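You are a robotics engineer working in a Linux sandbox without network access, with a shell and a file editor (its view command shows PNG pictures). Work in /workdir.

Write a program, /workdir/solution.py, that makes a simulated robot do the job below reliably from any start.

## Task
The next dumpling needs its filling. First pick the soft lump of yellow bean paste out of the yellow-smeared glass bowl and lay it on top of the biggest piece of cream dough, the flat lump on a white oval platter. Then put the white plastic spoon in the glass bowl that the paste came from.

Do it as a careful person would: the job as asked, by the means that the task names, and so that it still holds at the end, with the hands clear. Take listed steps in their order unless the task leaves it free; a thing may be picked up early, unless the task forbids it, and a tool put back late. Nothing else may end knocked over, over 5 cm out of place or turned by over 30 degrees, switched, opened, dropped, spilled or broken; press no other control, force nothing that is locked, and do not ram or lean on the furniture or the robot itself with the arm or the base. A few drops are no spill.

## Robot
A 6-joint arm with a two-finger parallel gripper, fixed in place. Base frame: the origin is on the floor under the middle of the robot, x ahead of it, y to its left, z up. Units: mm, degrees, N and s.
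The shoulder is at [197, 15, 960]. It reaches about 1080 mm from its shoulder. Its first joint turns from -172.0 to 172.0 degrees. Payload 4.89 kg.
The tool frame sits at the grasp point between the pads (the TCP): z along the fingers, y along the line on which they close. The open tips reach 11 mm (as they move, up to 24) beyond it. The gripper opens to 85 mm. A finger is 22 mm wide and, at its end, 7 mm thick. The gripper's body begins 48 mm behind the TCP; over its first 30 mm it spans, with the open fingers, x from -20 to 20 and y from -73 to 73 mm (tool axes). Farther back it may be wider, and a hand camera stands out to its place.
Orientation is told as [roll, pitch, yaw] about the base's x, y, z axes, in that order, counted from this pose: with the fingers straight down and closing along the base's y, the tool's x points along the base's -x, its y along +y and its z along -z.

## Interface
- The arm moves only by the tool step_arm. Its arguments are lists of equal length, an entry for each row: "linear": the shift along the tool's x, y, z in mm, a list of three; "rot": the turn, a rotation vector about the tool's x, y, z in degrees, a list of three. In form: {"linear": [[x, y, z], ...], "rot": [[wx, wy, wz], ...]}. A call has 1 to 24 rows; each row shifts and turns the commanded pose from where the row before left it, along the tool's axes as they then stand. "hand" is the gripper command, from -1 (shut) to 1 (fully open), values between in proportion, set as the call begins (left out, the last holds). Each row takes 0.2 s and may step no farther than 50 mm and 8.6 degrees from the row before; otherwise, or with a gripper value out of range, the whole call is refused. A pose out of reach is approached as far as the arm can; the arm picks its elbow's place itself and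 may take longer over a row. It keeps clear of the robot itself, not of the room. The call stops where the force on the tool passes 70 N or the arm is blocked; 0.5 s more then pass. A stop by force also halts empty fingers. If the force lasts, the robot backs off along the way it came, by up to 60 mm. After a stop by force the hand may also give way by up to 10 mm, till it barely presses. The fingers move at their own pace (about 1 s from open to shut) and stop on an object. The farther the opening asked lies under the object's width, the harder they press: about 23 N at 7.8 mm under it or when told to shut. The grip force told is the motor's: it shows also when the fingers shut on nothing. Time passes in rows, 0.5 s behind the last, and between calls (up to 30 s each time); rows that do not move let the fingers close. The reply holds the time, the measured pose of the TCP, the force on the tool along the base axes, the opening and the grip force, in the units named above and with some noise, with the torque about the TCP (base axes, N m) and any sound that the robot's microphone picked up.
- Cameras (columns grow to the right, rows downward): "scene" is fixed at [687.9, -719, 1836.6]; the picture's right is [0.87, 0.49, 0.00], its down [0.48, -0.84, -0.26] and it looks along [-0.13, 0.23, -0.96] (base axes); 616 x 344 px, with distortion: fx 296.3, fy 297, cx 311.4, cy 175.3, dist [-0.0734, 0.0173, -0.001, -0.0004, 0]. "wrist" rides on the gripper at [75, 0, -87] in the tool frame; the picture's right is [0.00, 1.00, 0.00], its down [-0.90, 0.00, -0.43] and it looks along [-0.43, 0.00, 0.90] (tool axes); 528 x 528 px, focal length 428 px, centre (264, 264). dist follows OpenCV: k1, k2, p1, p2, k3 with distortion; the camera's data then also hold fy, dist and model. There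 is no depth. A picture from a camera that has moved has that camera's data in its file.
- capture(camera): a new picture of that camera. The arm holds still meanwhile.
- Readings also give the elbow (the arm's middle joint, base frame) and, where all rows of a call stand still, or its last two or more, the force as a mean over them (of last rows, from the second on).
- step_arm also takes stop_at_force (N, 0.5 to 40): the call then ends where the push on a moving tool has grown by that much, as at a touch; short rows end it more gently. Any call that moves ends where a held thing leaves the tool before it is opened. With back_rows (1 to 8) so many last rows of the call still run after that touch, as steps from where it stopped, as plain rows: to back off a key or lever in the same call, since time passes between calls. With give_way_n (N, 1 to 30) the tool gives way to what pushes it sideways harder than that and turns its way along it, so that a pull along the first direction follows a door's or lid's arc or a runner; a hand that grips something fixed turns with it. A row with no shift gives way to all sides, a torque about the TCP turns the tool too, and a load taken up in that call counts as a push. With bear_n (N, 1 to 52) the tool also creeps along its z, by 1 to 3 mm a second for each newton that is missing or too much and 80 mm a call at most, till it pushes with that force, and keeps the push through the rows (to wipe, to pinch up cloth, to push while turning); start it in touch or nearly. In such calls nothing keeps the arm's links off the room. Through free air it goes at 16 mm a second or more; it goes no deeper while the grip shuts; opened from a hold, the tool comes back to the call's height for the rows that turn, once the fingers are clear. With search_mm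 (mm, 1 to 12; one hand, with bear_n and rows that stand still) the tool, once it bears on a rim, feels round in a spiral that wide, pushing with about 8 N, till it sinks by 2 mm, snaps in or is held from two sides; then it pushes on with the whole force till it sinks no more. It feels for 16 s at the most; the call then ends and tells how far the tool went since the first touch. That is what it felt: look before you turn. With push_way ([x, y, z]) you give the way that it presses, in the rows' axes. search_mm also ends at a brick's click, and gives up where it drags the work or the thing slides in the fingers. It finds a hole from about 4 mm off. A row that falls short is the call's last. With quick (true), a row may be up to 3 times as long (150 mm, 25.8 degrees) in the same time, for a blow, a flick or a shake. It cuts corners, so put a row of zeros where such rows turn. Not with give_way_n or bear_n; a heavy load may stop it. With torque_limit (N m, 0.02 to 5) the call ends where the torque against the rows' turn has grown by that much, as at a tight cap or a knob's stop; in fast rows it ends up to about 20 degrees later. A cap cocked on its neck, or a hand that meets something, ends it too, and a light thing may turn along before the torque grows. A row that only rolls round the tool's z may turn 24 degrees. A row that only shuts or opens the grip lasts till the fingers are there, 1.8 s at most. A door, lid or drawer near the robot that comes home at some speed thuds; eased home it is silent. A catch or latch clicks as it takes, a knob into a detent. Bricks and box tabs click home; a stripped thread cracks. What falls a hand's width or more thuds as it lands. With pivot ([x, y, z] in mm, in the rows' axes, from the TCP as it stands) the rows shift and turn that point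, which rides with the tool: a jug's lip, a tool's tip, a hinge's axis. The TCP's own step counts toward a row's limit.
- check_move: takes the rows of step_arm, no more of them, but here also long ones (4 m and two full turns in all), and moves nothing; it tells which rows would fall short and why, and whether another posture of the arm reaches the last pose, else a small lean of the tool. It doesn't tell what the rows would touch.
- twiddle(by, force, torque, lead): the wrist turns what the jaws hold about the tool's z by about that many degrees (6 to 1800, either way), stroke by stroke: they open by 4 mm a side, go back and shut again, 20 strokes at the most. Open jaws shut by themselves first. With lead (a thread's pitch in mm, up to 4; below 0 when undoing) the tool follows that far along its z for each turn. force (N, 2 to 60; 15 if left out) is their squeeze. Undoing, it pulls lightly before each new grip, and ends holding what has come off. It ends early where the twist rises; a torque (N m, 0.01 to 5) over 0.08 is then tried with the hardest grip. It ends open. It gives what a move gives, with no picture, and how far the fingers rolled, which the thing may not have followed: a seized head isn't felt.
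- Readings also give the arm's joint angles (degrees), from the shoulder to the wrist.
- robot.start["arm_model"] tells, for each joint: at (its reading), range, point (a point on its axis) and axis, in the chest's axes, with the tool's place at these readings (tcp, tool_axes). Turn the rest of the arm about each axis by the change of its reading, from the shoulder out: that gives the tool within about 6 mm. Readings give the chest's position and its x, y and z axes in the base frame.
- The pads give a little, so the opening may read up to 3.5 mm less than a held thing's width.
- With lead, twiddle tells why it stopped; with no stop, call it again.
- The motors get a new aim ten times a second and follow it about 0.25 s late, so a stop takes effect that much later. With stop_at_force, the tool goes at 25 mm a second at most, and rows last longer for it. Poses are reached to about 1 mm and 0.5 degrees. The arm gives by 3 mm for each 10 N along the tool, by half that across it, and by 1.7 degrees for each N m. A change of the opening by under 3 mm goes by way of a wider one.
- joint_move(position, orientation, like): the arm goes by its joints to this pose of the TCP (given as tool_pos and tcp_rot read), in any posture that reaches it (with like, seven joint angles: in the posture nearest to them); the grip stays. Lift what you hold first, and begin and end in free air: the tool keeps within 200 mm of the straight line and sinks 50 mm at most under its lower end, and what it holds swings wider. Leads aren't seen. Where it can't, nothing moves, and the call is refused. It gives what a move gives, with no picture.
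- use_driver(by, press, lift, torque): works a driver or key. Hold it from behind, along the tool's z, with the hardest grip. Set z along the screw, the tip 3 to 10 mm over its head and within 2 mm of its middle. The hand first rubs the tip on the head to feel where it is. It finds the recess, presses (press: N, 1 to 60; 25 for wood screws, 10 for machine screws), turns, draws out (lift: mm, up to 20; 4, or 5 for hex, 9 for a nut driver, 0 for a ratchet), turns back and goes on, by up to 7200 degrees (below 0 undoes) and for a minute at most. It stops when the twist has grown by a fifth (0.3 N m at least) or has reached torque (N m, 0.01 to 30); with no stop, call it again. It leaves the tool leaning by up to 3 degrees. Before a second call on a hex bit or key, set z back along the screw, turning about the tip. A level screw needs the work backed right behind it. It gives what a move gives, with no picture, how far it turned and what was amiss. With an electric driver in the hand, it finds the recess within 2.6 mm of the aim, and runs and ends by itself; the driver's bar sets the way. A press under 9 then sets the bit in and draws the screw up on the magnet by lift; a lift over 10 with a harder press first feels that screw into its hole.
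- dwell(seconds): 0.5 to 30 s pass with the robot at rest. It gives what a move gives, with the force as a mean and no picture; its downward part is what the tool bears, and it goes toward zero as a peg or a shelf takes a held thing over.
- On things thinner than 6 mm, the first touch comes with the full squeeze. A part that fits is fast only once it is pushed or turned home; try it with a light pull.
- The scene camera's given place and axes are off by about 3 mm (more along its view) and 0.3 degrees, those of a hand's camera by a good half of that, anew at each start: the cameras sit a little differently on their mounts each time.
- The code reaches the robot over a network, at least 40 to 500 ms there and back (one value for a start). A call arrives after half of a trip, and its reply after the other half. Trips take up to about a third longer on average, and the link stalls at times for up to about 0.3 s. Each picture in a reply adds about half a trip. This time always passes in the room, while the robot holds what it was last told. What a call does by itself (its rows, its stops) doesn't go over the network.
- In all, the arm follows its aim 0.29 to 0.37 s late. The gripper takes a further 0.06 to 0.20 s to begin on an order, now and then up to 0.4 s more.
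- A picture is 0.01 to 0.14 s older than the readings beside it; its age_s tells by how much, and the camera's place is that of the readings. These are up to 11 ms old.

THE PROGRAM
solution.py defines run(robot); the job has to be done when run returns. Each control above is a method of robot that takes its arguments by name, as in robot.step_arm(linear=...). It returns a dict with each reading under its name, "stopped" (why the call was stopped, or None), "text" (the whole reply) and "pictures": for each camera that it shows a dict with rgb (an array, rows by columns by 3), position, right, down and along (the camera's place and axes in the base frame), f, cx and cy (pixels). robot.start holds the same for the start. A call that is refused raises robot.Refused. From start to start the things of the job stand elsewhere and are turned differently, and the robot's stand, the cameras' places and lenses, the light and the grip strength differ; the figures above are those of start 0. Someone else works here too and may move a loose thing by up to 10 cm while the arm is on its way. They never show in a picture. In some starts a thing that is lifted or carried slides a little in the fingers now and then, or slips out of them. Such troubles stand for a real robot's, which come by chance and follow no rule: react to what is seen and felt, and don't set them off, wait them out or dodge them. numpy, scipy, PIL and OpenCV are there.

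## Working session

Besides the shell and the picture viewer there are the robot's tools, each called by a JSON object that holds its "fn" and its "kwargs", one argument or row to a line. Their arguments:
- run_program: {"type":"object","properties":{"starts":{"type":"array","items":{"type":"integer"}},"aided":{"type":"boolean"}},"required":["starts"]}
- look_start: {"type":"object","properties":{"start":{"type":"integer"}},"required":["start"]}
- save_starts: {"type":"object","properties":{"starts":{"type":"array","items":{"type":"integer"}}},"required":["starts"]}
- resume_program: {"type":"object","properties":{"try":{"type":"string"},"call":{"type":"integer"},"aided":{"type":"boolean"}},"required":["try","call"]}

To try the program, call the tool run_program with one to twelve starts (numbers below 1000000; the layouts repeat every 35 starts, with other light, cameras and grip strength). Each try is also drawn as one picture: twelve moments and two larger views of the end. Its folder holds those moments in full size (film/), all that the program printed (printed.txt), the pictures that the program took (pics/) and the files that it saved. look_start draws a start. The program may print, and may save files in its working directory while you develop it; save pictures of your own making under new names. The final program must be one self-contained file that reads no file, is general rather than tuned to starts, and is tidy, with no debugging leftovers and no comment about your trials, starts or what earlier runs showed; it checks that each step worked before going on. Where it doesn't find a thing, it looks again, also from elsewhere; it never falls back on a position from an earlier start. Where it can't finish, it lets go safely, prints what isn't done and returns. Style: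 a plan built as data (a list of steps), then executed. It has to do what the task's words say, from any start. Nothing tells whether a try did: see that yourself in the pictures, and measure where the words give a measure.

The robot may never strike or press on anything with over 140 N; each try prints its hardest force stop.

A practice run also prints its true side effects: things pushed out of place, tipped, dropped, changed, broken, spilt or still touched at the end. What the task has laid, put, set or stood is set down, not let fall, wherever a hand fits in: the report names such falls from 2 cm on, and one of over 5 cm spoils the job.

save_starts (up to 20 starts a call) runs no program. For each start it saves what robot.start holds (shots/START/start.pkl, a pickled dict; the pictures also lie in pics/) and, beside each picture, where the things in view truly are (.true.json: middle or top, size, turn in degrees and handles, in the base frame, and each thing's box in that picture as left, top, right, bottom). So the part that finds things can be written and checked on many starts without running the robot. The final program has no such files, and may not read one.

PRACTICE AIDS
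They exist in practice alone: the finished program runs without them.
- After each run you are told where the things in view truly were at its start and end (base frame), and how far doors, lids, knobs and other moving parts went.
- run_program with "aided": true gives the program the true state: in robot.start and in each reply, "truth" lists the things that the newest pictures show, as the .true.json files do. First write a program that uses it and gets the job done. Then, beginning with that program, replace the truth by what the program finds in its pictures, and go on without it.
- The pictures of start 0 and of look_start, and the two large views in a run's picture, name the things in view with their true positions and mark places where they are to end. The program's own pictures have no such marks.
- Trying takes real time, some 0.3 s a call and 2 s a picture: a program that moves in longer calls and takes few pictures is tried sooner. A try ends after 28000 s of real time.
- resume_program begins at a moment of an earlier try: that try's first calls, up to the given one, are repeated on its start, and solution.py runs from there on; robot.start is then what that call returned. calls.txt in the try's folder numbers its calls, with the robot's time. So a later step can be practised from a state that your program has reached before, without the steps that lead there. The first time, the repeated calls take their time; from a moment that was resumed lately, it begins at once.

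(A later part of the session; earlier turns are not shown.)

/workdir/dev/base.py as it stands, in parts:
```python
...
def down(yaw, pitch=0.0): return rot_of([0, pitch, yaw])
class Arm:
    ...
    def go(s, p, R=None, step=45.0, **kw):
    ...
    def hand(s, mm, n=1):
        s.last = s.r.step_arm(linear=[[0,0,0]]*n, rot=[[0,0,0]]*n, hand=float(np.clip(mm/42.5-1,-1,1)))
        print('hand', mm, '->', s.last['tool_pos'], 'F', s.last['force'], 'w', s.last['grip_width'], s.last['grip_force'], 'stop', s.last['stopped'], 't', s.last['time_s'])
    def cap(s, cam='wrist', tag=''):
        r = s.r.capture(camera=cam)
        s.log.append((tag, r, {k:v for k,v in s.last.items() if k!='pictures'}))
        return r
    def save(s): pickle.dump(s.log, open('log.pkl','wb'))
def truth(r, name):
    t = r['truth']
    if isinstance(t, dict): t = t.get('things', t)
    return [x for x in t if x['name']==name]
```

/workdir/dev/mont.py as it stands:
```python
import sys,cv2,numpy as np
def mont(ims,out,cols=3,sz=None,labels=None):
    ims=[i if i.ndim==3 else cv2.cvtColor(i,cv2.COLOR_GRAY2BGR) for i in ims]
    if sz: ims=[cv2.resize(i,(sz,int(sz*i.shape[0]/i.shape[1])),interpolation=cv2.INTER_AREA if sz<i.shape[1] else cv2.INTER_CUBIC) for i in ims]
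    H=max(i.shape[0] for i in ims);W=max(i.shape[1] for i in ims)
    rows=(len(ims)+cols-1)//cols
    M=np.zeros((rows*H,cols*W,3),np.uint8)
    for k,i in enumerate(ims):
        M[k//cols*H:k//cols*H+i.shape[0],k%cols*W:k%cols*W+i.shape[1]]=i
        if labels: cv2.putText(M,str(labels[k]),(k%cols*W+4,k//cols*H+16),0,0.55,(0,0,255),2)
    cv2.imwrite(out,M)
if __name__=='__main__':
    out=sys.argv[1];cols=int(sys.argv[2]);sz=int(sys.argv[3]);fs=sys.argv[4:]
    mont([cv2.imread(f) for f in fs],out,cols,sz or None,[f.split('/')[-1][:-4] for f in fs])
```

```bash
cd /workdir && head -c 7500 runs/005_start0/printed.txt; python3 - <<'E'
import cv2,glob,sys
sys.path.insert(0,'/workdir/dev')
from mont import mont
fs=sorted(glob.glob('/workdir/runs/005_start0/pics/*scene.png'))[1:]
mont([cv2.imread(f)[:300,150:450] for f in fs],'/workdir/pics/a.png',3,600)
fs=sorted(glob.glob('/workdir/runs/005_start0/pics/*wrist.png'))[1:]
mont([cv2.imread(f) for f in fs],'/workdir/pics/b.png',4,400,[f[-13:] for f in fs])
E
```

```text
{'stopped': None, 'text': 'would fall short: row 12, 13, 14, 15, 16, 17 (row 12: joint 3 at its end (1 is at the shoulder); short by 20.0 mm and 0.0 degrees; no clear posture reaches the last pose from here)', 'would fall short': 'row 12, 13, 14, 15, 16, 17 (row 12: joint 3 at its end (1 is at the shoulder); short by 20.0 mm and 0.0 degrees; no clear posture reaches the last pose from here)', 'truth': [{'name': 'bean paste lump', 'centre': [671.0, -560.0, 805.0], 'corners': [[686.0, -565.0, 802.0], [668.0, -545.0, 805.0], [656.0, -549.0, 806.0], [677.0, -576.0, 803.0]], 'top_z': 812.0}, {'name': 'dough lump', 'centre': [677.0, -277.0, 810.0], 'corners': [[685.0, -306.0, 810.0], [702.0, -256.0, 809.0], [672.0, -252.0, 810.0], [655.0, -293.0, 810.0]], 'top_z':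 817.0}, {'name': 'plastic spoon', 'centre': [788.0, -298.0, 823.0], 'size': [129.0, 30.0, 12.0], 'yaw': -174.0, 'tilt': 14, 'foot_top_z': [801.0, 844.0]}, {'name': 'glass paste bowl', 'centre': [624.0, -753.0, 832.0], 'size': [169.0, 169.0, 64.0], 'yaw': -28.0, 'tilt': 0, 'foot_top_z': [800.0, 864.0]}, {'name': 'leaf shred', 'centre': [512.0, -459.0, 801.0], 'corners': [[519.0, -459.0, 801.0], [520.0, -453.0, 801.0], [501.0, -464.0, 801.0], [501.0, -464.0, 801.0]], 'top_z': 801.0}, {'name': 'leaf shred', 'centre': [518.0, -468.0, 801.0], 'corners': [[529.0, -461.0, 801.0], [528.0, -456.0, 801.0], [502.0, -474.0, 801.0], [505.0, -475.0, 801.0]], 'top_z': 801.0}], 'pictures': {}}
go [ 650 -500 1200] -> [648.0, -500.6, 1199.1] [0.0, 0.0, 0.0] F [1.2, -0.2, 0.1] w 85.2 0.0 stop None t 4.0
go [ 680 -560 1480] -> [682.0, -560.9, 1481.0] [1.2, -80.1, -51.1] F [-0.4, 0.4, -0.3] w 85.2 0.1 stop None t 7.9
hand 30 -> [682.0, -561.0, 1481.0] F [1.3, 0.5, 0.2] w 29.9 0.0 stop None t 10.3
go [ 682.  -560.9 1481. ] -> [681.8, -559.7, 1481.2] [79.7, 0.0, -140.1] F [-0.7, 0.2, -0.2] w 29.9 0.1 stop None t 14.7
go [ 650 -500 1200] -> [650.3, -500.7, 1198.8] [-0.2, -0.3, 0.3] F [-0.8, 0.2, 0.1] w 29.9 0.0 stop None t 21.3
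hand 85 -> [650.3, -500.7, 1199.3] F [0.3, 0.2, -0.8] w 85.1 0.1 stop None t 23.4
go [ 600 -480  840] -> [600.4, -482.0, 841.3] [0.0, 0.2, -0.2] F [-0.4, -0.9, -0.9] w 84.9 0.1 stop None t 26.9
go [ 600 -480  800] -> [599.8, -478.7, 811.0] [0.0, 0.2, -0.2] F [-0.8, -0.3, 0.2] w 85.3 0.3 stop stopped in row 13: the force on the tool changed by as much as was asked; the commanded pose now lies on the row's line, as far along as the tool got t 30.2
time_s: 30.2
tool_pos: [599.8, -478.7, 811.0]
tcp_rot: [0.0, 0.2, -0.2]
force: [-0.8, -0.3, 0.2]
torque: [0.03, 0.0, 0.03]
grip_width: 85.3
grip_force: 0.3
joint angles: [-52.2, 42.3, 0.0, 82.0, 124.2, 90.2, -52.0]
elbow: [237.4, -219.9, 1274.3]
joints allow a turn about the tool's z of: [220.0, -120.0]
chest position: [0.0, -0.1, 959.9]
chest axes: [[1.0, 0.0, 0.0], [0.0, 1.0, 0.0], [0.0, 0.0, 1.0]]
stopped in row 13: the force on the tool changed by as much as was asked; the commanded pose now lies on the row's line, as far along as the tool got
go [ 600 -480  860] -> [599.7, -480.2, 860.2] [0.2, -0.2, 0.3] F [-0.5, -0.6, 0.0] w 85.3 0.1 stop None t 32.2
hand 40 -> [599.7, -480.2, 860.2] F [0.1, -0.5, 0.8] w 39.9 0.1 stop None t 34.0
go [ 600 -480  840] -> [601.2, -479.5, 839.9] [-0.1, 0.2, -0.2] F [0.1, 0.1, -0.9] w 39.9 0.0 stop None t 35.7
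go [ 600 -480  800] -> [600.7, -480.2, 822.5] [0.0, 0.2, -0.2] F [-0.6, 0.4, 0.4] w 39.9 0.0 stop stopped in row 8: the force on the tool changed by as much as was asked; the commanded pose now lies on the row's line, as far along as the tool got t 38.1
time_s: 38.1
tool_pos: [600.7, -480.2, 822.5]
tcp_rot: [0.0, 0.2, -0.2]
force: [-0.6, 0.4, 0.4]
torque: [0.01, 0.04, -0.02]
grip_width: 39.9
grip_force: 0.0
joint angles: [-52.2, 41.6, 0.0, 81.3, 122.8, 90.2, -52.0]
elbow: [236.5, -219.3, 1275.8]
joints allow a turn about the tool's z of: [220.0, -120.0]
chest position: [0.0, -0.1, 959.9]
chest axes: [[1.0, 0.0, 0.0], [0.0, 1.0, 0.0], [0.0, 0.0, 1.0]]
stopped in row 8: the force on the tool changed by as much as was asked; the commanded pose now lies on the row's line, as far along as the tool got
go [ 600 -480  860] -> [599.6, -480.3, 858.2] [0.0, -0.2, 0.3] F [-0.2, 0.7, -0.2] w 39.9 0.0 stop None t 40.7
hand 10 -> [599.4, -480.2, 858.1] F [0.4, 0.5, -0.3] w 10.0 0.1 stop None t 42.2
go [ 600 -480  840] -> [600.6, -479.7, 840.1] [0.0, -0.2, 0.3] F [0.5, -0.8, -0.3] w 10.0 0.1 stop None t 43.9
go [ 600 -480  800] -> [599.1, -479.4, 824.4] [0.0, -0.2, -0.2] F [0.6, -0.1, 0.5] w 10.0 0.0 stop stopped in row 8: the force on the tool changed by as much as was asked; the commanded pose now lies on the row's line, as far along as the tool got t 46.3
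time_s: 46.3
tool_pos: [599.1, -479.4, 824.4]
tcp_rot: [0.0, -0.2, -0.2]
force: [0.6, -0.1, 0.5]
torque: [0.01, -0.03, 0.0]
grip_width: 10.0
grip_force: 0.0
joint angles: [-52.4, 41.1, 0.0, 81.9, 123.2, 89.8, -52.2]
elbow: [238.3, -218.2, 1279.7]
joints allow a turn about the tool's z of: [220.0, -120.0]
chest position: [0.0, -0.1, 959.9]
chest axes: [[1.0, 0.0, 0.0], [0.0, 1.0, 0.0], [0.0, 0.0, 1.0]]
stopped in row 8: the force on the tool changed by as much as was asked; the commanded pose now lies on the row's line, as far along as the tool got
go [ 600 -480  860] -> [599.8, -479.4, 857.7] [-0.2, 0.2, -0.2] F [0.9, 0.3, 0.7] w 10.0 0.1 stop None t 48.1
hand 40 -> [599.9, -479.4, 857.8] F [0.4, -1.1, 0.2] w 39.9 0.1 stop None t 49.8
go [ 671. -560.  880.] -> [671.2, -560.7, 882.0] [0.3, 0.1, -56.7] F [-0.6, 0.6, 0.0] w 39.9 0.1 stop None t 52.8
go [ 671. -560.  826.] -> [671.7, -559.0, 825.9] [-0.1, -0.2, -57.2] F [0.0, -0.6, 0.3] w 39.9 0.1 stop None t 55.2
hand 26 -> [671.7, -559.0, 825.9] F [0.7, -0.3, 0.7] w 26.1 0.1 stop None t 57.1
[{'name': 'bean paste lump', 'centre': [671.0, -560.0, 805.0], 'corners': [[686.0, -565.0, 802.0], [668.0, -545.0, 805.0], [656.0, -549.0, 806.0], [677.0, -576.0, 803.0]], 'top_z': 812.0}]
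hand 22 -> [671.7, -559.0, 825.9] F [-0.3, -0.4, -0.6] w 22.2 0.0 stop None t 59.4
[{'name': 'bean paste lump', 'centre': [671.0, -560.0, 805.0], 'corners': [[687.0, -566.0, 802.0], [670.0, -544.0, 805.0], [657.0, -549.0, 806.0], [676.0, -576.0, 803.0]], 'top_z': 812.0}]
hand 18 -> [671.7, -559.0, 826.0] F [1.1, -0.4, -0.4] w 17.8 0.4 stop None t 61.6
[{'name': 'bean paste lump', 'centre': [672.0, -560.0, 805.0], 'corners': [[686.0, -570.0, 805.0], [671.0, -544.0, 805.0], [658.0, -548.0, 806.0], [677.0, -577.0, 803.0]], 'top_z': 812.0}]
hand 15 -> [671.7, -559.0, 826.1] F [0.1, 0.8, 0.2] w 14.4 0.8 stop None t 63.3
[{'name': 'bean paste lump', 'centre': [672.0, -560.0, 806.0], 'corners': [[686.0, -571.0, 805.0], [671.0, -543.0, 805.0], [658.0, -547.0, 806.0], [677.0, -578.0, 803.0]], 'top_z': 814.0}]
go [ 671. -560.  900.] -> [670.9, -560.4, 899.5] [0.0, 0.3, -57.2] F [0.9, 0.0, 0.2] w 14.4 0.4 stop None t 66.3
[{'name': 'bean paste lump', 'centre': [671.0, -561.0, 879.0], 'corners': [[685.0, -573.0, 878.0], [670.0, -544.0, 879.0], [657.0, -548.0, 880.0], [676.0, -579.0, 877.0]], 'top_z': 887.0}]
go [ 677. -277.  900.] -> [675.9, -276.0, 900.6] [0.0, 0.1, -56.8] F [-0.4, -0.2, 0.2] w 14.4 0.1 stop None t 70.2
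[{'name': 'bean paste lump', 'centre': [676.0, -276.0, 880.0], 'corners': [[690.0, -288.0, 879.0], [675.0, -260.0, 880.0], [662.0, -264.0, 881.0], [682.0, -295.0, 878.0]], 'top_z': 888.0}]
go [ 677. -277.  845.] -> [675.9, -277.2, 843.3] [-0.1, -0.3, -56.7] F [0.6, -0.2, 0.0] w 14.4 0.3 stop None t 73.0
[{'name': 'bean paste lump', 'centre': [676.0, -278.0, 
```

View /workdir/pics/a.png

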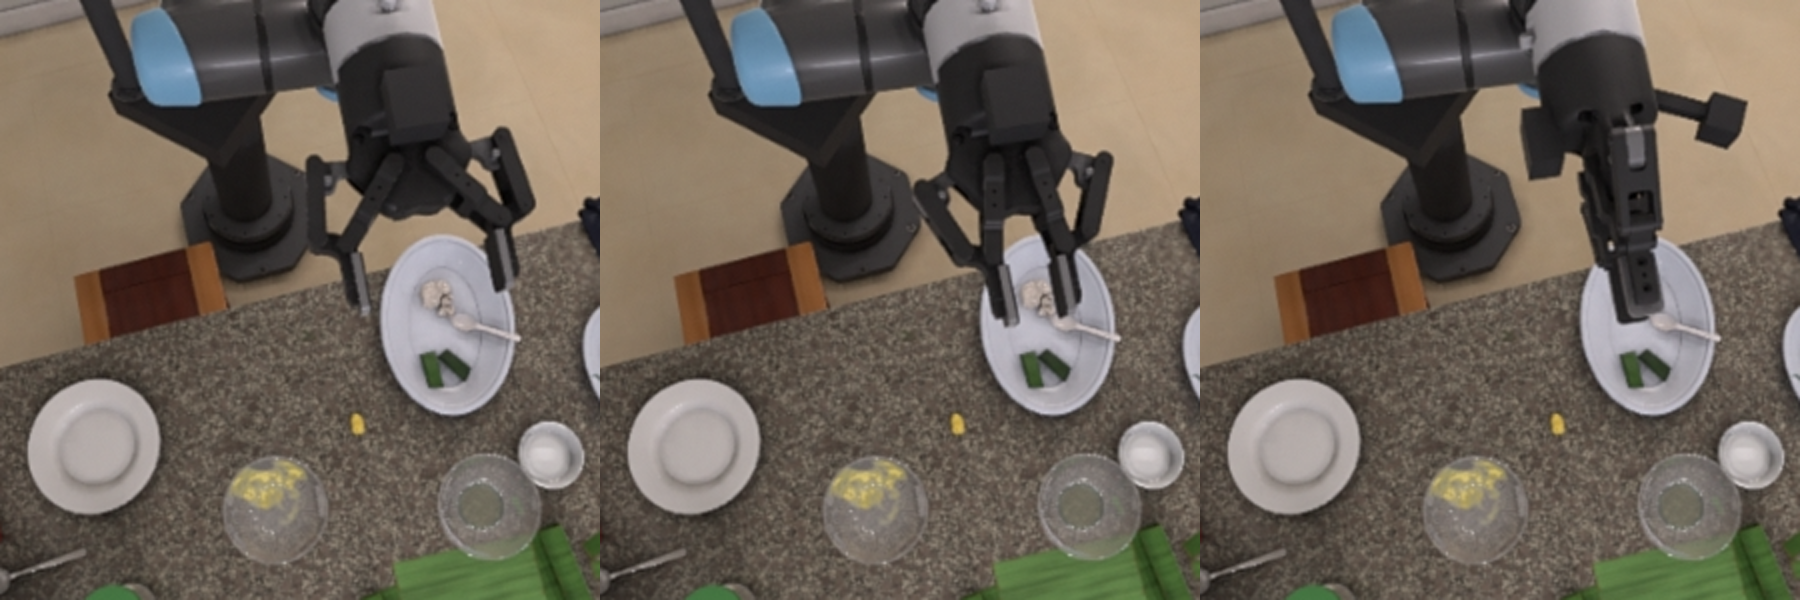

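View /workdir/pics/b.png

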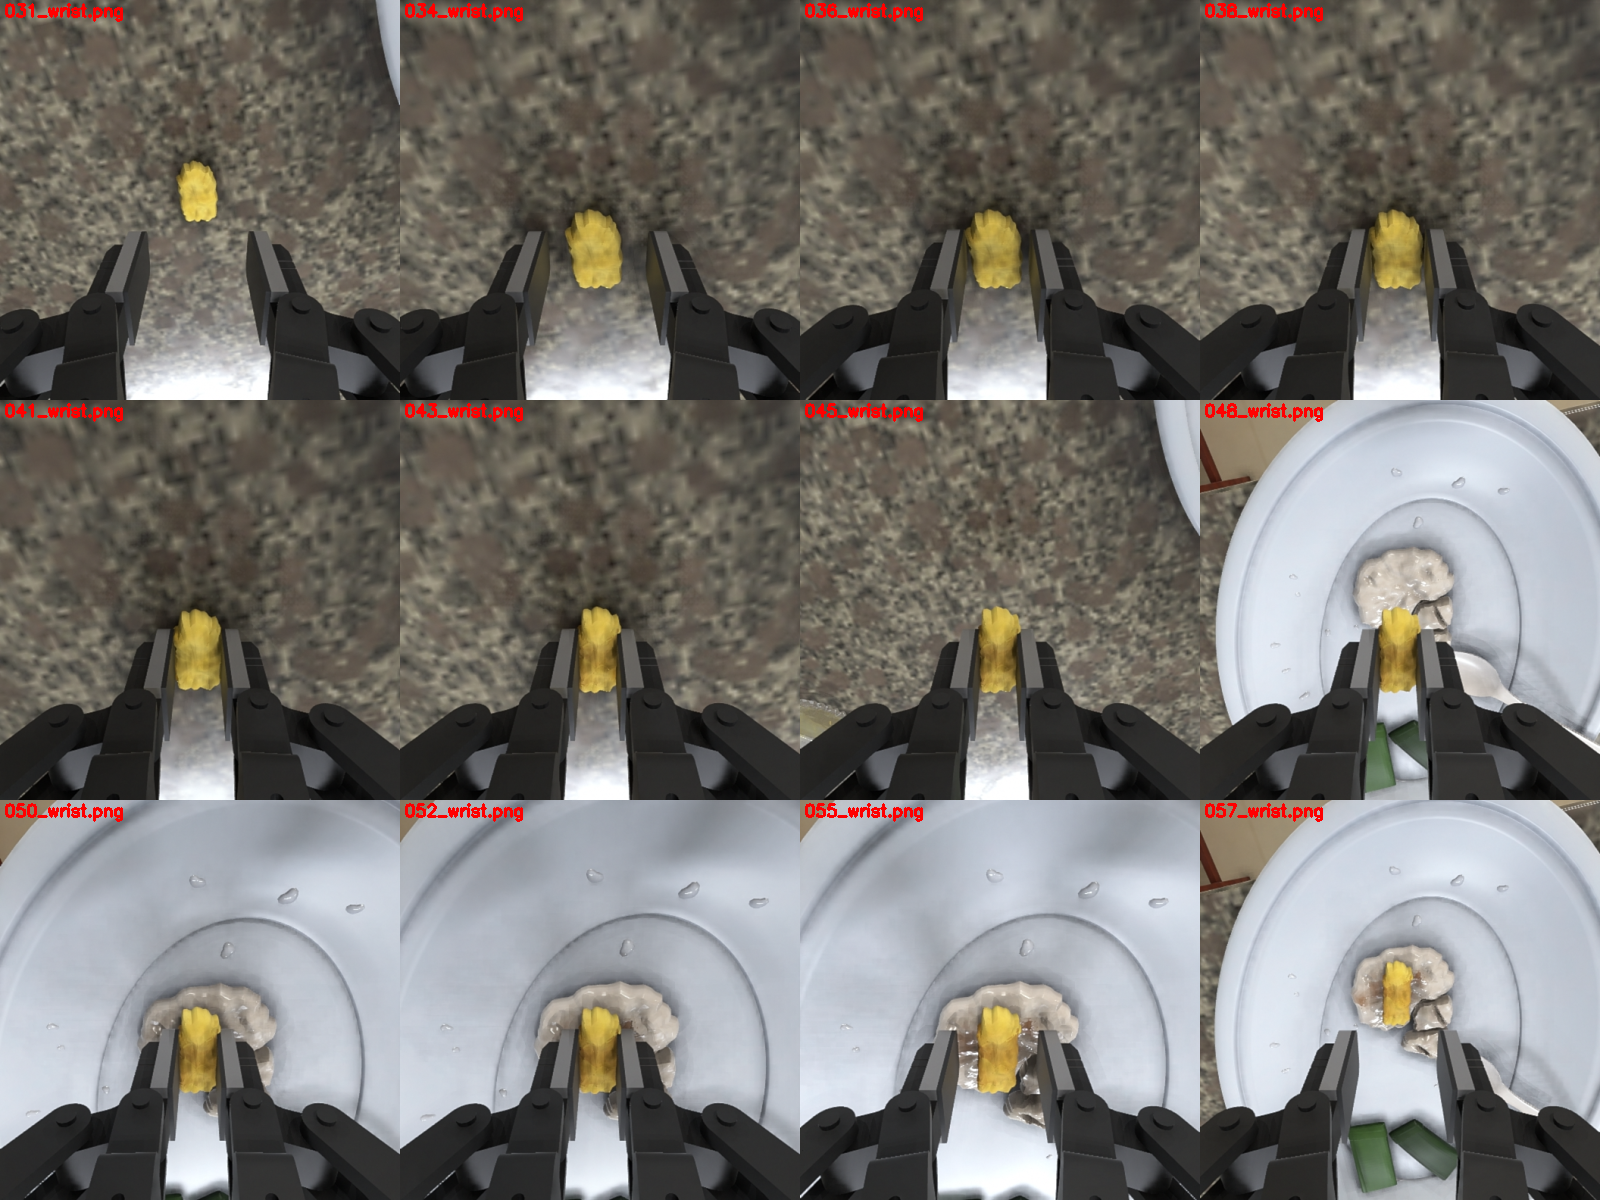

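```bash
cd /workdir && python3 - <<'E'
import cv2,glob,sys
sys.path.insert(0,'/workdir/dev')
from mont import mont
d='/workdir/runs/005_start0/pics/'
mont([cv2.imread(d+'048_wrist.png')[170:350,175:355],cv2.imread(d+'055_wrist.png')[220:440,160:380],cv2.imread(d+'057_wrist.png')[170:350,175:355]],'/workdir/pics/a.png',3,560)
E
```

```text
(no output)
```

View /workdir/pics/a.png

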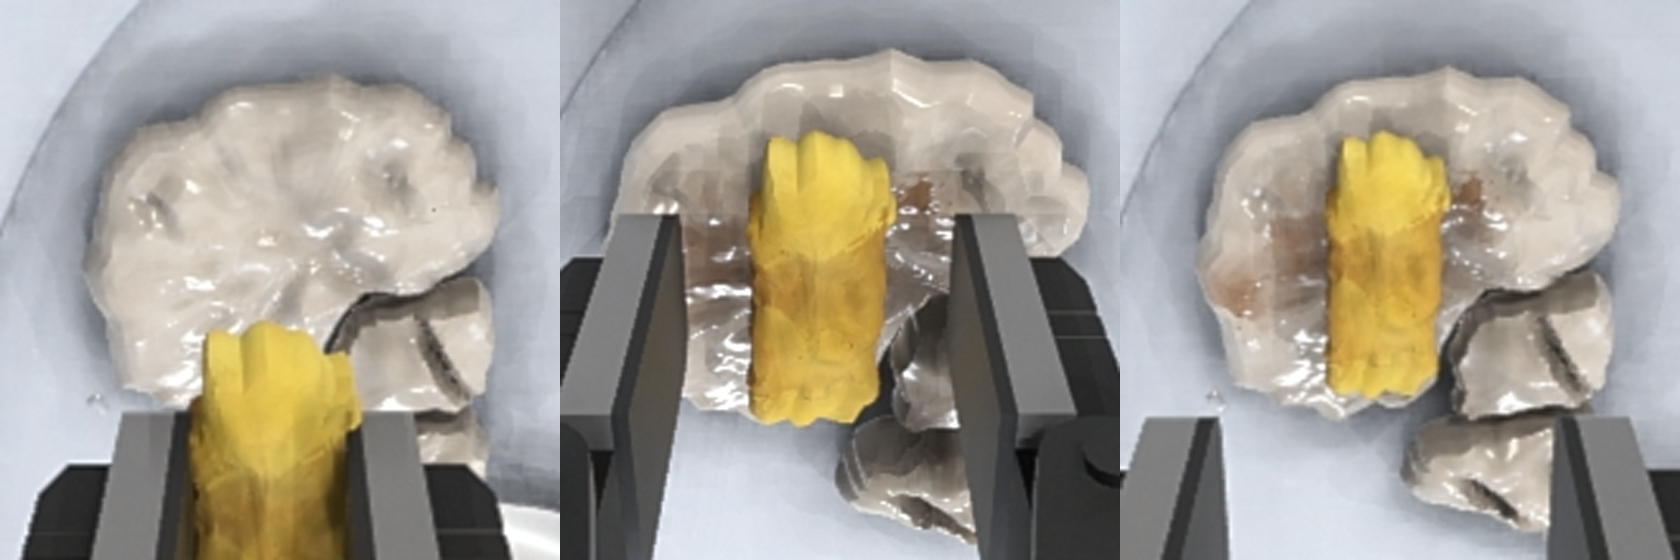

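```bash
cd /workdir && cat > dev/geo.py <<'E'
import numpy as np, cv2, pickle, json
def project(pic, pts):
    d=np.asarray(pts,float)-pic['position']
    z=d@pic['along']; x=d@pic['right']/z; y=d@pic['down']/z
    if 'dist' in pic:
        k1,k2,p1,p2,k3=pic['dist']; r2=x*x+y*y; g=1+r2*(k1+r2*(k2+r2*k3))
        x,y=x*g+2*p1*x*y+p2*(r2+2*x*x), y*g+p1*(r2+2*y*y)+2*p2*x*y
    return np.stack([pic['f']*x+pic['cx'],pic.get('fy',pic['f'])*y+pic['cy']],-1)
def ortho(pic,c,z,half,res,img=None):
    g=np.arange(-half,half+1e-6,res)
    X,Y=np.meshgrid(c[0]+g,c[1]+g,indexing='ij')
    Z=z(X,Y) if callable(z) else np.full_like(X,z)
    uv=project(pic,np.stack([X,Y,Z],-1)).astype(np.float32)
    return cv2.remap(pic['rgb'] if img is None else img,uv[...,0]-OFF,uv[...,1]-OFF,cv2.INTER_LINEAR)
OFF=0.0
def ray(pic,uv):
    d=pic['along']+(uv[0]-pic['cx'])/pic['f']*pic['right']+(uv[1]-pic['cy'])/pic['f']*pic['down']
    return d/np.linalg.norm(d)
def tri(pics,uvs):
    A=np.zeros((3,3));b=np.zeros(3)
    for p,uv in zip(pics,uvs):
        d=ray(p,uv);M=np.eye(3)-np.outer(d,d);A+=M;b+=M@p['position']
    return np.linalg.solve(A,b)
E
python3 - <<'E'
import sys,pickle,numpy as np,cv2
sys.path.insert(0,'/workdir/dev')
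from geo import *
from mont import mont
L=pickle.load(open('/workdir/runs/004_start0/log.pkl','rb'))
pics=[l[1]['pictures'].get('wrist') for l in L]
print(tri([pics[4],pics[6],pics[7]],[(246,434),(272,315),(274,414)]))
print(tri([pics[4],pics[5],pics[6],pics[7]],[(230,282),(213,368),(257,139),(250,164)]))
ims=[]
for k in (4,6,7):
    o=ortho(pics[k],(788,-298),lambda X,Y:823+(X-788)*0.26,90,0.3)
    ims.append(o[:,:,::-1].copy())
mont(ims,'/workdir/pics/a.png',3)
for s in range(35):
    d=pickle.load(open(f'/workdir/shots/{s}/start.pkl','rb'))
    if s%5==0: print(d['chest position'], d['arm_model']['point'][0], d['arm_model']['range'], d['joint angles'], d['tcp_rot'], d['pictures']['wrist'].get('dist'))
for s in (1,18):
    for t in json.load(open(f'/workdir/shots/{s}/pics/000_wrist.true.json'))['things']: 
        if t['name'] in('oval platter','dough piece','untied leaf parcel'): print(t)
E
```

```text
[ 847.00451892 -292.30696314  842.14519677]
[ 726.7096993  -303.77540204  806.82352553]
[0.0, -0.1, 959.9] [60.0, 0.0, 0.0] [[-170.0, 170.0], [-95.0, 112.0], [0.0, 0.0], [2.0, 164.0], [-66.0, 273.0], [-170.0, 170.0], [-175.0, 175.0]] [-84.0, -8.1, 0.0, 109.6, 101.5, 90.0, -84.0] [0.0, 0.0, 0.0] None
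[0.0, -0.0, 960.1] [60.0, 0.0, 0.0] [[-170.0, 170.0], [-95.0, 112.0], [0.0, 0.0], [2.0, 164.0], [-66.0, 273.0], [-170.0, 170.0], [-175.0, 175.0]] [-4.5, 2.2, 0.0, 97.5, 99.7, 90.0, -4.5] [0.0, 0.0, 0.0] None
[-0.0, -0.1, 960.1] [60.0, 0.0, 0.0] [[-170.0, 170.0], [-95.0, 112.0], [0.0, 0.0], [2.0, 164.0], [-66.0, 273.0], [-170.0, 170.0], [-175.0, 175.0]] [-87.5, -11.8, 0.0, 106.0, 94.2, 90.0, -87.5] [0.0, 0.0, 0.0] None
[0.1, -0.1, 959.9] [60.0, 0.0, 0.0] [[-170.0, 170.0], [-95.0, 112.0], [0.0, 0.0], [2.0, 164.0], [-66.0, 273.0], [-170.0, 170.0], [-175.0, 175.0]] [-82.2, 14.4, 0.0, 90.9, 105.3, 90.0, -82.2] [0.0, 0.0, 0.0] None
[-0.2, -0.1, 960.0] [60.0, 0.0, 0.0] [[-170.0, 170.0], [-95.0, 112.0], [0.0, 0.0], [2.0, 164.0], [-66.0, 273.0], [-170.0, 170.0], [-175.0, 175.0]] [-19.1, -0.2, 0.0, 101.7, 101.5, 90.0, -19.0] [0.0, 0.0, 0.0] None
[-0.1, -0.0, 959.9] [60.0, 0.0, 0.0] [[-170.0, 170.0], [-95.0, 112.0], [0.0, 0.0], [2.0, 164.0], [-66.0, 273.0], [-170.0, 170.0], [-175.0, 175.0]] [-24.3, 0.0, 0.0, 105.3, 105.3, 90.0, -24.3] [0.0, 0.0, 0.0] None
[-0.2, -0.0, 959.9] [60.0, 0.0, 0.0] [[-170.0, 170.0], [-95.0, 112.0], [0.0, 0.0], [2.0, 164.0], [-66.0, 273.0], [-170.0, 170.0], [-175.0, 175.0]] [-56.0, -10.7, 0.0, 105.3, 94.6, 90.0, -56.0] [0.0, 0.0, 0.0] None
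{'name': 'dough piece', 'centre': [670.0, -245.0, 811.0], 'corners': [[667.0, -260.0, 808.0], [681.0, -243.0, 810.0], [672.0, -231.0, 811.0], [659.0, -248.0, 812.0]], 'top_z': 818.0, 'box': [222, 291, 250, 312]}
{'name': 'dough piece', 'centre': [678.0, -263.0, 811.0], 'corners': [[691.0, -266.0, 810.0], [682.0, -249.0, 809.0], [664.0, -270.0, 809.0], [671.0, -276.0, 809.0]], 'top_z': 819.0, 'box': [207, 295, 233, 321]}
{'name': 'oval platter', 'centre': [687.0, -288.0, 818.0], 'size': [241.0, 336.0, 36.0], 'yaw': -150.0, 'tilt': 0, 'foot_top_z': [800.0, 836.0], 'box': [49, 203, 349, 423]}
{'name': 'untied leaf parcel', 'centre': [704.0, -375.0, 811.0], 'corners': [[736.0, -391.0, 812.0], [693.0, -342.0, 810.0], [674.0, -360.0, 810.0], [717.0, -405.0, 816.0]], 'top_z': 820.0, 'box': [94, 302, 150, 352]}
{'name': 'untied leaf parcel', 'centre': [736.0, -345.0, 810.0], 'corners': [[766.0, -364.0, 812.0], [763.0, -336.0, 811.0], [709.0, -328.0, 809.0], [704.0, -349.0, 810.0]], 'top_z': 815.0, 'box': [135, 325, 166, 373]}
{'name': 'dough piece', 'centre': [670.0, -245.0, 811.0], 'corners': [[667.0, -260.0, 808.0], [681.0, -243.0, 810.0], [672.0, -231.0, 811.0], [659.0, -248.0, 812.0]], 'top_z': 818.0, 'box': [132, 301, 167, 326]}
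{'name': 'dough piece', 'centre': [678.0, -263.0, 811.0], 'corners': [[691.0, -266.0, 810.0], [682.0, -249.0, 809.0], [664.0, -270.0, 809.0], [671.0, -276.0, 809.0]], 'top_z': 819.0, 'box': [113, 305, 147, 338]}
{'name': 'oval platter', 'centre': [687.0, -288.0, 818.0], 'size': [241.0, 336.0, 36.0], 'yaw': -150.0, 'tilt': 0, 'foot_top_z': [800.0, 836.0], 'box': [0, 191, 282, 457]}
{'name': 'untied leaf parcel', 'centre': [736.0, -345.0, 810.0], 'corners': [[766.0, -364.0, 812.0], [763.0, -336.0, 811.0], [709.0, -328.0, 809.0], [704.0, -349.0, 810.0]], 'top_z': 815.0, 'box': [38, 341, 56, 359]}
{'name': 'untied leaf parcel', 'centre': [704.0, -375.0, 811.0], 'corners': [[736.0, -391.0, 812.0], [693.0, -342.0, 810.0], [674.0, -360.0, 810.0], [717.0, -405.0, 816.0]], 'top_z': 820.0, 'box': [0, 314, 47, 373]}
```

View /workdir/pics/a.png

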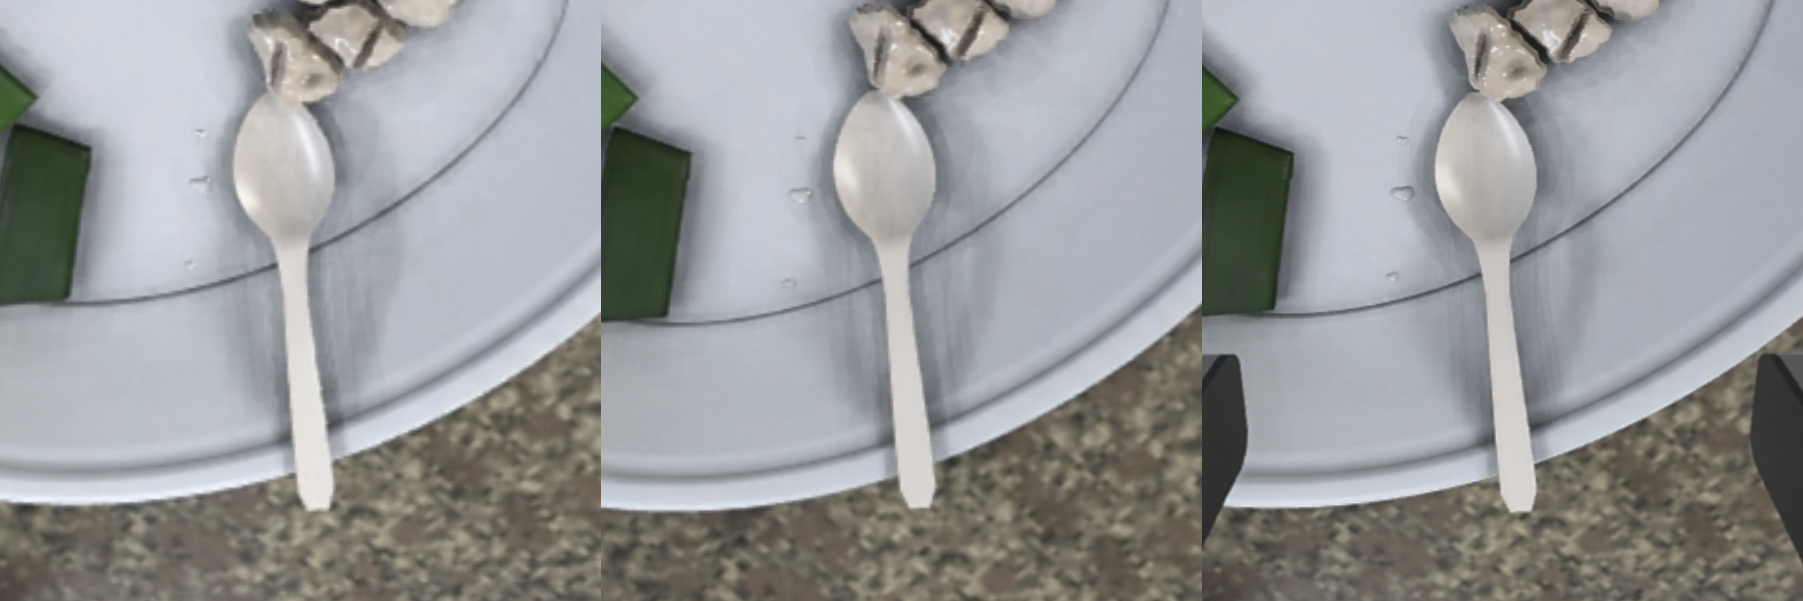

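```bash
cd /workdir && cat dev/base.py > solution.py; cat >> solution.py <<'E'
def run(robot):
    a = Arm(robot)
    s = truth(robot.start,'plastic spoon')[0]
    S = np.array(s['centre']); B = np.array(truth(robot.start,'glass paste bowl')[0]['centre'])
    far = np.hypot(B[0]-60,B[1])>900
    if not far:
        a.hand(0)
        a.go([B[0],B[1],930],down(0))
        for r in (0,20,30,40,48,56,63):
            a.go([B[0],B[1]+r,885],down(0))
            a.go([B[0],B[1]+r,820],down(0),step=4,stop_at_force=1.5)
            print('PROBE',r,a.p-[B[0],B[1],24.3])
        a.go([B[0],B[1]+40,930],down(0))
    a.hand(28)
    yaw=s['yaw']+180; u=np.array([np.cos(np.radians(yaw)),np.sin(np.radians(yaw)),0.25]);u/=np.linalg.norm(u)
    G=S+u*8+[0,0,2]
    R=down(yaw,-20); z=R[:,2]; print(z)
    a.go(G-z*100,R); r=a.cap(); print(truth(r,'plastic spoon'))
    a.go(G-z*40,R); a.cap()
    a.go(G-z*5,R,step=3,stop_at_force=2); print('depth',24-(G-a.p)@z)
    a.go(G-z*18.5,R,step=3); a.cap()
    a.hand(0); r=a.cap(); print(truth(r,'plastic spoon'))
    a.go(a.p+[3,0,20],R,step=8); r=a.cap(); print(truth(r,'plastic spoon'))
    a.go(a.p+[0,0,60],R,step=20); r=a.cap(); print(truth(r,'plastic spoon'))
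    yb=np.degrees(np.arctan2(B[1],B[0]-60)); e=np.array([np.cos(np.radians(yb)),np.sin(np.radians(yb)),0])
    R=down(yb,-28 if far else -24); z=R[:,2]
    G=B+e*15; G[2]=900
    a.go(G-z*18.5-e*30,R,step=30); r=a.cap(); print(truth(r,'plastic spoon'),truth(r,'glass paste bowl')); a.cap('scene')
    G[2]=860
    a.go(G-z*18.5,R,step=15); r=a.cap(); print(truth(r,'plastic spoon'))
    G[2]=815
    a.go(G-z*18.5,R,step=3,stop_at_force=1.5); r=a.cap(); print(truth(r,'plastic spoon'))
    a.hand(22); r=a.cap(); print(truth(r,'plastic spoon'))
    a.go(a.p-z*90,R,step=15); r=a.cap(); print(truth(r,'plastic spoon'))
    a.save()
E
```

```text
(no output)
```

{"fn": "run_program", "kwargs": {
  "starts": [27,11],
  "aided": true
}}

```text
start 27: the program ran to its end; ended at 75 s after 42 calls; force stops 0; side effects: none; picture: runs/006_start27/film.png
truly, at the start (base frame, mm): bean paste lump middle [671.0, -489.0, 805.0]; dough lump middle [677.0, -207.0, 810.0]; plastic spoon middle [788.0, -228.0, 823.0], turned -174.0 degrees; glass paste bowl middle [485.0, -537.0, 832.0], turned -137.0 degrees; leaf shred middle [512.0, -388.0, 801.0]; leaf shred middle [518.0, -397.0, 801.0]; oval platter middle [723.0, -252.0, 818.0], turned -151.0 degrees; dough piece middle [713.0, -228.0, 811.0]; dough piece middle [706.0, -209.0, 811.0]; untied leaf parcel middle [739.0, -339.0, 811.0]; untied leaf parcel middle [771.0, -310.0, 810.0]
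truly, at the end (base frame, mm): bean paste lump middle [671.0, -489.0, 805.0]; dough lump middle [678.0, -206.0, 810.0]; plastic spoon middle [491.0, -544.0, 831.0], turned 129.0 degrees; glass paste bowl middle [485.0, -535.0, 832.0], turned -137.0 degrees; dinner plate middle [297.0, -750.0, 812.0], turned -135.0 degrees; untied leaf parcel middle [739.0, -339.0, 811.0]; oval platter middle [723.0, -252.0, 818.0], turned -151.0 degrees; untied leaf parcel middle [771.0, -309.0, 810.0]; dough piece middle [714.0, -227.0, 811.0]; dough piece middle [707.0, -209.0, 811.0]; bean tub middle [499.0, -944.0, 850.0], turned -135.0 degrees
t 52.0
depth 7.090281053141393
go [ 789.4 -227.9  844.3] -> [789.8, -228.2, 844.7] [-0.2, -20.4, 6.1] F [-0.9, 0.6, 0.2] w 28.2 0.0 stop None t 53.6
hand 0 -> [789.8, -228.1, 844.8] F [0.2, -0.4, 1.2] w 9.8 23.2 stop None t 55.4
[{'name': 'plastic spoon', 'centre': [789.0, -228.0, 823.0], 'size': [129.0, 30.0, 12.0], 'yaw': -174.0, 'tilt': 14, 'foot_top_z': [801.0, 844.0]}]
go [ 792.8 -228.2  864.7] -> [792.5, -227.7, 864.9] [0.1, -19.8, 6.0] F [0.0, -0.2, -1.4] w 9.8 23.6 stop None t 57.6
[{'name': 'plastic spoon', 'centre': [792.0, -227.0, 843.0], 'size': [129.0, 30.0, 12.0], 'yaw': -174.0, 'tilt': 13, 'foot_top_z': [821.0, 864.0]}]
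go [ 792.5 -227.7  924.9] -> [792.5, -227.1, 925.3] [0.0, -19.9, 6.0] F [0.0, -0.8, -0.4] w 9.8 23.6 stop None t 59.9
[{'name': 'plastic spoon', 'centre': [792.0, -227.0, 903.0], 'size': [129.0, 30.0, 12.0], 'yaw': -174.0, 'tilt': 14, 'foot_top_z': [882.0, 925.0]}]
go [ 471.  -519.3  916.9] -> [470.6, -519.6, 915.5] [0.2, -24.1, -51.8] F [-0.3, 0.2, 0.5] w 9.8 24.0 stop None t 64.5
[{'name': 'plastic spoon', 'centre': [471.0, -520.0, 893.0], 'size': [129.0, 30.0, 12.0], 'yaw': 128.0, 'tilt': 18, 'foot_top_z': [867.0, 919.0]}] [{'name': 'glass paste bowl', 'centre': [485.0, -535.0, 832.0], 'size': [169.0, 169.0, 64.0], 'yaw': -137.0, 'tilt': 0, 'foot_top_z': [800.0, 864.0]}]
go [ 489.6 -542.9  876.9] -> [489.8, -542.2, 877.0] [0.2, -24.1, -51.8] F [0.3, 0.9, 0.5] w 9.8 23.9 stop None t 67.2
[{'name': 'plastic spoon', 'centre': [491.0, -543.0, 855.0], 'size': [129.0, 30.0, 12.0], 'yaw': 128.0, 'tilt': 18, 'foot_top_z': [829.0, 881.0]}]
go [ 489.6 -542.9  831.9] -> [490.0, -542.7, 857.8] [-0.3, -23.9, -51.6] F [-0.5, -0.6, -0.4] w 9.8 23.8 stop stopped in row 9: the force on the tool changed by as much as was asked; the commanded pose now lies on the row's line, as far along as the tool got t 69.9
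[{'name': 'plastic spoon', 'centre': [491.0, -543.0, 836.0], 'size': [129.0, 30.0, 12.0], 'yaw': 129.0, 'tilt': 15, 'foot_top_z': [812.0, 859.0]}]
hand 22 -> [490.0, -542.8, 857.9] F [-0.1, 0.5, -0.3] w 22.4 0.1 stop None t 71.5
[{'name': 'plastic spoon', 'centre': [491.0, -544.0, 831.0], 'size': [129.0, 30.0, 12.0], 'yaw': 129.0, 'tilt': 13, 'foot_top_z': [811.0, 852.0]}]
go [ 467.3 -514.   940. ] -> [466.8, -514.3, 940.4] [0.2, -24.2, -51.8] F [-0.2, -0.7, 0.1] w 22.4 0.1 stop None t 74.6
[{'name': 'plastic spoon', 'centre': [491.0, -544.0, 831.0], 'size': [129.0, 30.0, 12.0], 'yaw': 129.0, 'tilt': 13, 'foot_top_z': [811.0, 852.0]}]

start 11: the program ran to its end; ended at 33 s after 25 calls; force stops 0; side effects: none; picture: runs/006_start11/film.png
truly, at the start (base frame, mm): bean paste lump middle [741.0, -560.0, 805.0]; dough lump middle [748.0, -277.0, 810.0]; plastic spoon middle [859.0, -298.0, 823.0], turned -174.0 degrees; glass paste bowl middle [727.0, -759.0, 832.0], turned -174.0 degrees; dough piece middle [776.0, -280.0, 811.0]; dough piece middle [784.0, -298.0, 811.0]; oval platter middle [793.0, -323.0, 818.0], turned -150.0 degrees
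truly, at the end (base frame, mm): bean paste lump middle [741.0, -560.0, 805.0]; dough lump middle [748.0, -277.0, 810.0]; plastic spoon middle [734.0, -767.0, 831.0], turned 131.0 degrees; glass paste bowl middle [727.0, -759.0, 832.0], turned -174.0 degrees; bean tub lid middle [569.0, -1015.0, 897.0], turned -135.0 degrees; bean tub middle [569.0, -1015.0, 850.0], turned -135.0 degrees; glass oil bowl middle [992.0, -579.0, 832.0], turned -135.0 degrees; untied leaf parcel middle [810.0, -410.0, 811.0]; banana leaf middle [1045.0, -712.0, 801.0]; dinner plate middle [368.0, -820.0, 812.0], turned -135.0 degrees; starch tub lid middle [686.0, -1110.0, 897.0], turned -135.0 degrees; banana leaf middle [1063.0, -726.0, 808.0]; starch tub middle [686.0, -1110.0, 850.0], turned -135.0 degrees; untied leaf parcel middle [842.0, -380.0, 810.0]; leaf shred middle [1049.0, -546.0, 801.0]; oval platter middle [793.0, -323.0, 818.0], turned -151.0 degrees
truly, parts that move: top island drawer unit drawer slides from 0 (shut) to 475 (open) mm: 0 at the start, 0 to 0 on the way, 0 at the end; second island drawer unit drawer slides from 0 (shut) to 475 (open) mm: 0 at the start, 0 to 0 on the way, 0 at the end
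ot t 10.2
depth 6.68925539570585
go [ 860.4 -297.9  844.3] -> [861.4, -298.4, 844.7] [0.2, -19.9, 6.0] F [0.1, 0.3, -0.7] w 28.5 0.0 stop None t 11.8
hand 0 -> [861.4, -298.3, 844.6] F [0.4, 0.0, -0.8] w 9.6 40.7 stop None t 13.7
[{'name': 'plastic spoon', 'centre': [859.0, -298.0, 823.0], 'size': [129.0, 30.0, 12.0], 'yaw': -174.0, 'tilt': 14, 'foot_top_z': [801.0, 845.0]}]
go [ 864.4 -298.4  864.7] -> [864.3, -297.3, 864.4] [-0.4, -20.0, 6.2] F [-0.5, -1.4, 0.6] w 9.6 40.4 stop None t 16.1
[{'name': 'plastic spoon', 'centre': [862.0, -297.0, 843.0], 'size': [129.0, 30.0, 12.0], 'yaw': -174.0, 'tilt': 14, 'foot_top_z': [821.0, 865.0]}]
go [ 864.3 -297.3  924.4] -> [864.0, -298.6, 924.9] [0.1, -20.0, 6.0] F [0.2, -0.2, 0.2] w 9.6 40.2 stop None t 18.4
[{'name': 'plastic spoon', 'centre': [862.0, -299.0, 903.0], 'size': [129.0, 30.0, 12.0], 'yaw': -174.0, 'tilt': 14, 'foot_top_z': [881.0, 925.0]}]
go [ 711.4 -741.2  916.3] -> [709.5, -740.1, 916.0] [-0.2, -28.1, -48.7] F [0.6, 0.0, -0.2] w 9.6 40.8 stop None t 23.3
[{'name': 'plastic spoon', 'centre': [710.0, -741.0, 894.0], 'size': [129.0, 30.0, 12.0], 'yaw': 132.0, 'tilt': 22, 'foot_top_z': [864.0, 924.0]}] [{'name': 'glass paste bowl', 'centre': [727.0, -759.0, 832.0], 'size': [169.0, 169.0, 64.0], 'yaw': -174.0, 'tilt': 0, 'foot_top_z': [800.0, 864.0]}]
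go [ 731.2 -763.7  876.3] -> [731.4, -763.2, 875.3] [0.3, -28.1, -48.9] F [0.1, 0.0, 0.8] w 9.6 40.5 stop None t 26.1
[{'name': 'plastic spoon', 'centre': [732.0, -764.0, 854.0], 'size': [129.0, 30.0, 12.0], 'yaw': 132.0, 'tilt': 22, 'foot_top_z': [823.0, 884.0]}]
go [ 731.2 -763.7  831.3] -> [731.3, -763.3, 863.9] [0.3, -28.1, -48.9] F [0.1, 0.1, 0.3] w 9.6 40.5 stop stopped in row 6: the force on the tool changed by as much as was asked; the commanded pose now lies on the row's line, as far along as the tool got t 28.4
[{'name': 'plastic spoon', 'centre': [732.0, -764.0, 842.0], 'size': [129.0, 30.0, 12.0], 'yaw': 132.0, 'tilt': 22, 'foot_top_z': [812.0, 872.0]}]
hand 22 -> [731.3, -763.3, 864.0] F [-0.2, -0.2, 0.1] w 21.8 0.0 stop None t 30.1
[{'name': 'plastic spoon', 'centre': [734.0, -767.0, 831.0], 'size': [129.0, 30.0, 12.0], 'yaw': 131.0, 'tilt': 12, 'foot_top_z': [812.0, 850.0]}]
go [ 703.4 -731.6  943.4] -> [704.2, -732.1, 943.0] [-0.2, -27.8, -48.7] F [-0.8, -0.2, -0.7] w 21.8 0.0 stop None t 33.0
[{'name': 'plastic spoon', 'centre': [734.0, -767.0, 831.0], 'size': [129.0, 30.0, 12.0], 'yaw': 131.0, 'tilt': 12, 'foot_top_z': [812.0, 850.0]}]
```

```bash
cd /workdir && grep -E "PROBE" runs/006_start27/printed.txt; grep -B1 depth runs/006_start27/printed.txt | cut -c1-150; python3 dev/mont.py pics/a.png 4 400 $(ls runs/006_start11/pics/*wrist.png | tail -n +2) runs/006_start11/pics/0[1-9]*scene.png
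```

```text
PROBE 0 [-6.000e-01  1.000e-01  8.045e+02]
PROBE 20 [1.000e-01 1.990e+01 8.045e+02]
PROBE 30 [  1.3  28.8 807.5]
PROBE 40 [-2.000e-01  3.960e+01  8.119e+02]
PROBE 48 [7.000e-01 4.800e+01 8.184e+02]
PROBE 56 [-2.000e-01  5.630e+01  8.292e+02]
PROBE 63 [-4.000e-01  6.310e+01  8.405e+02]
go [ 794.  -227.4  831.6] -> [789.3, -227.5, 842.6] [0.1, -19.9, 6.0] F [-0.5, 0.9, -0.4] w 28.2 0.1 stop stopped in row 10: the force on the tool cha
depth 7.090281053141393
```

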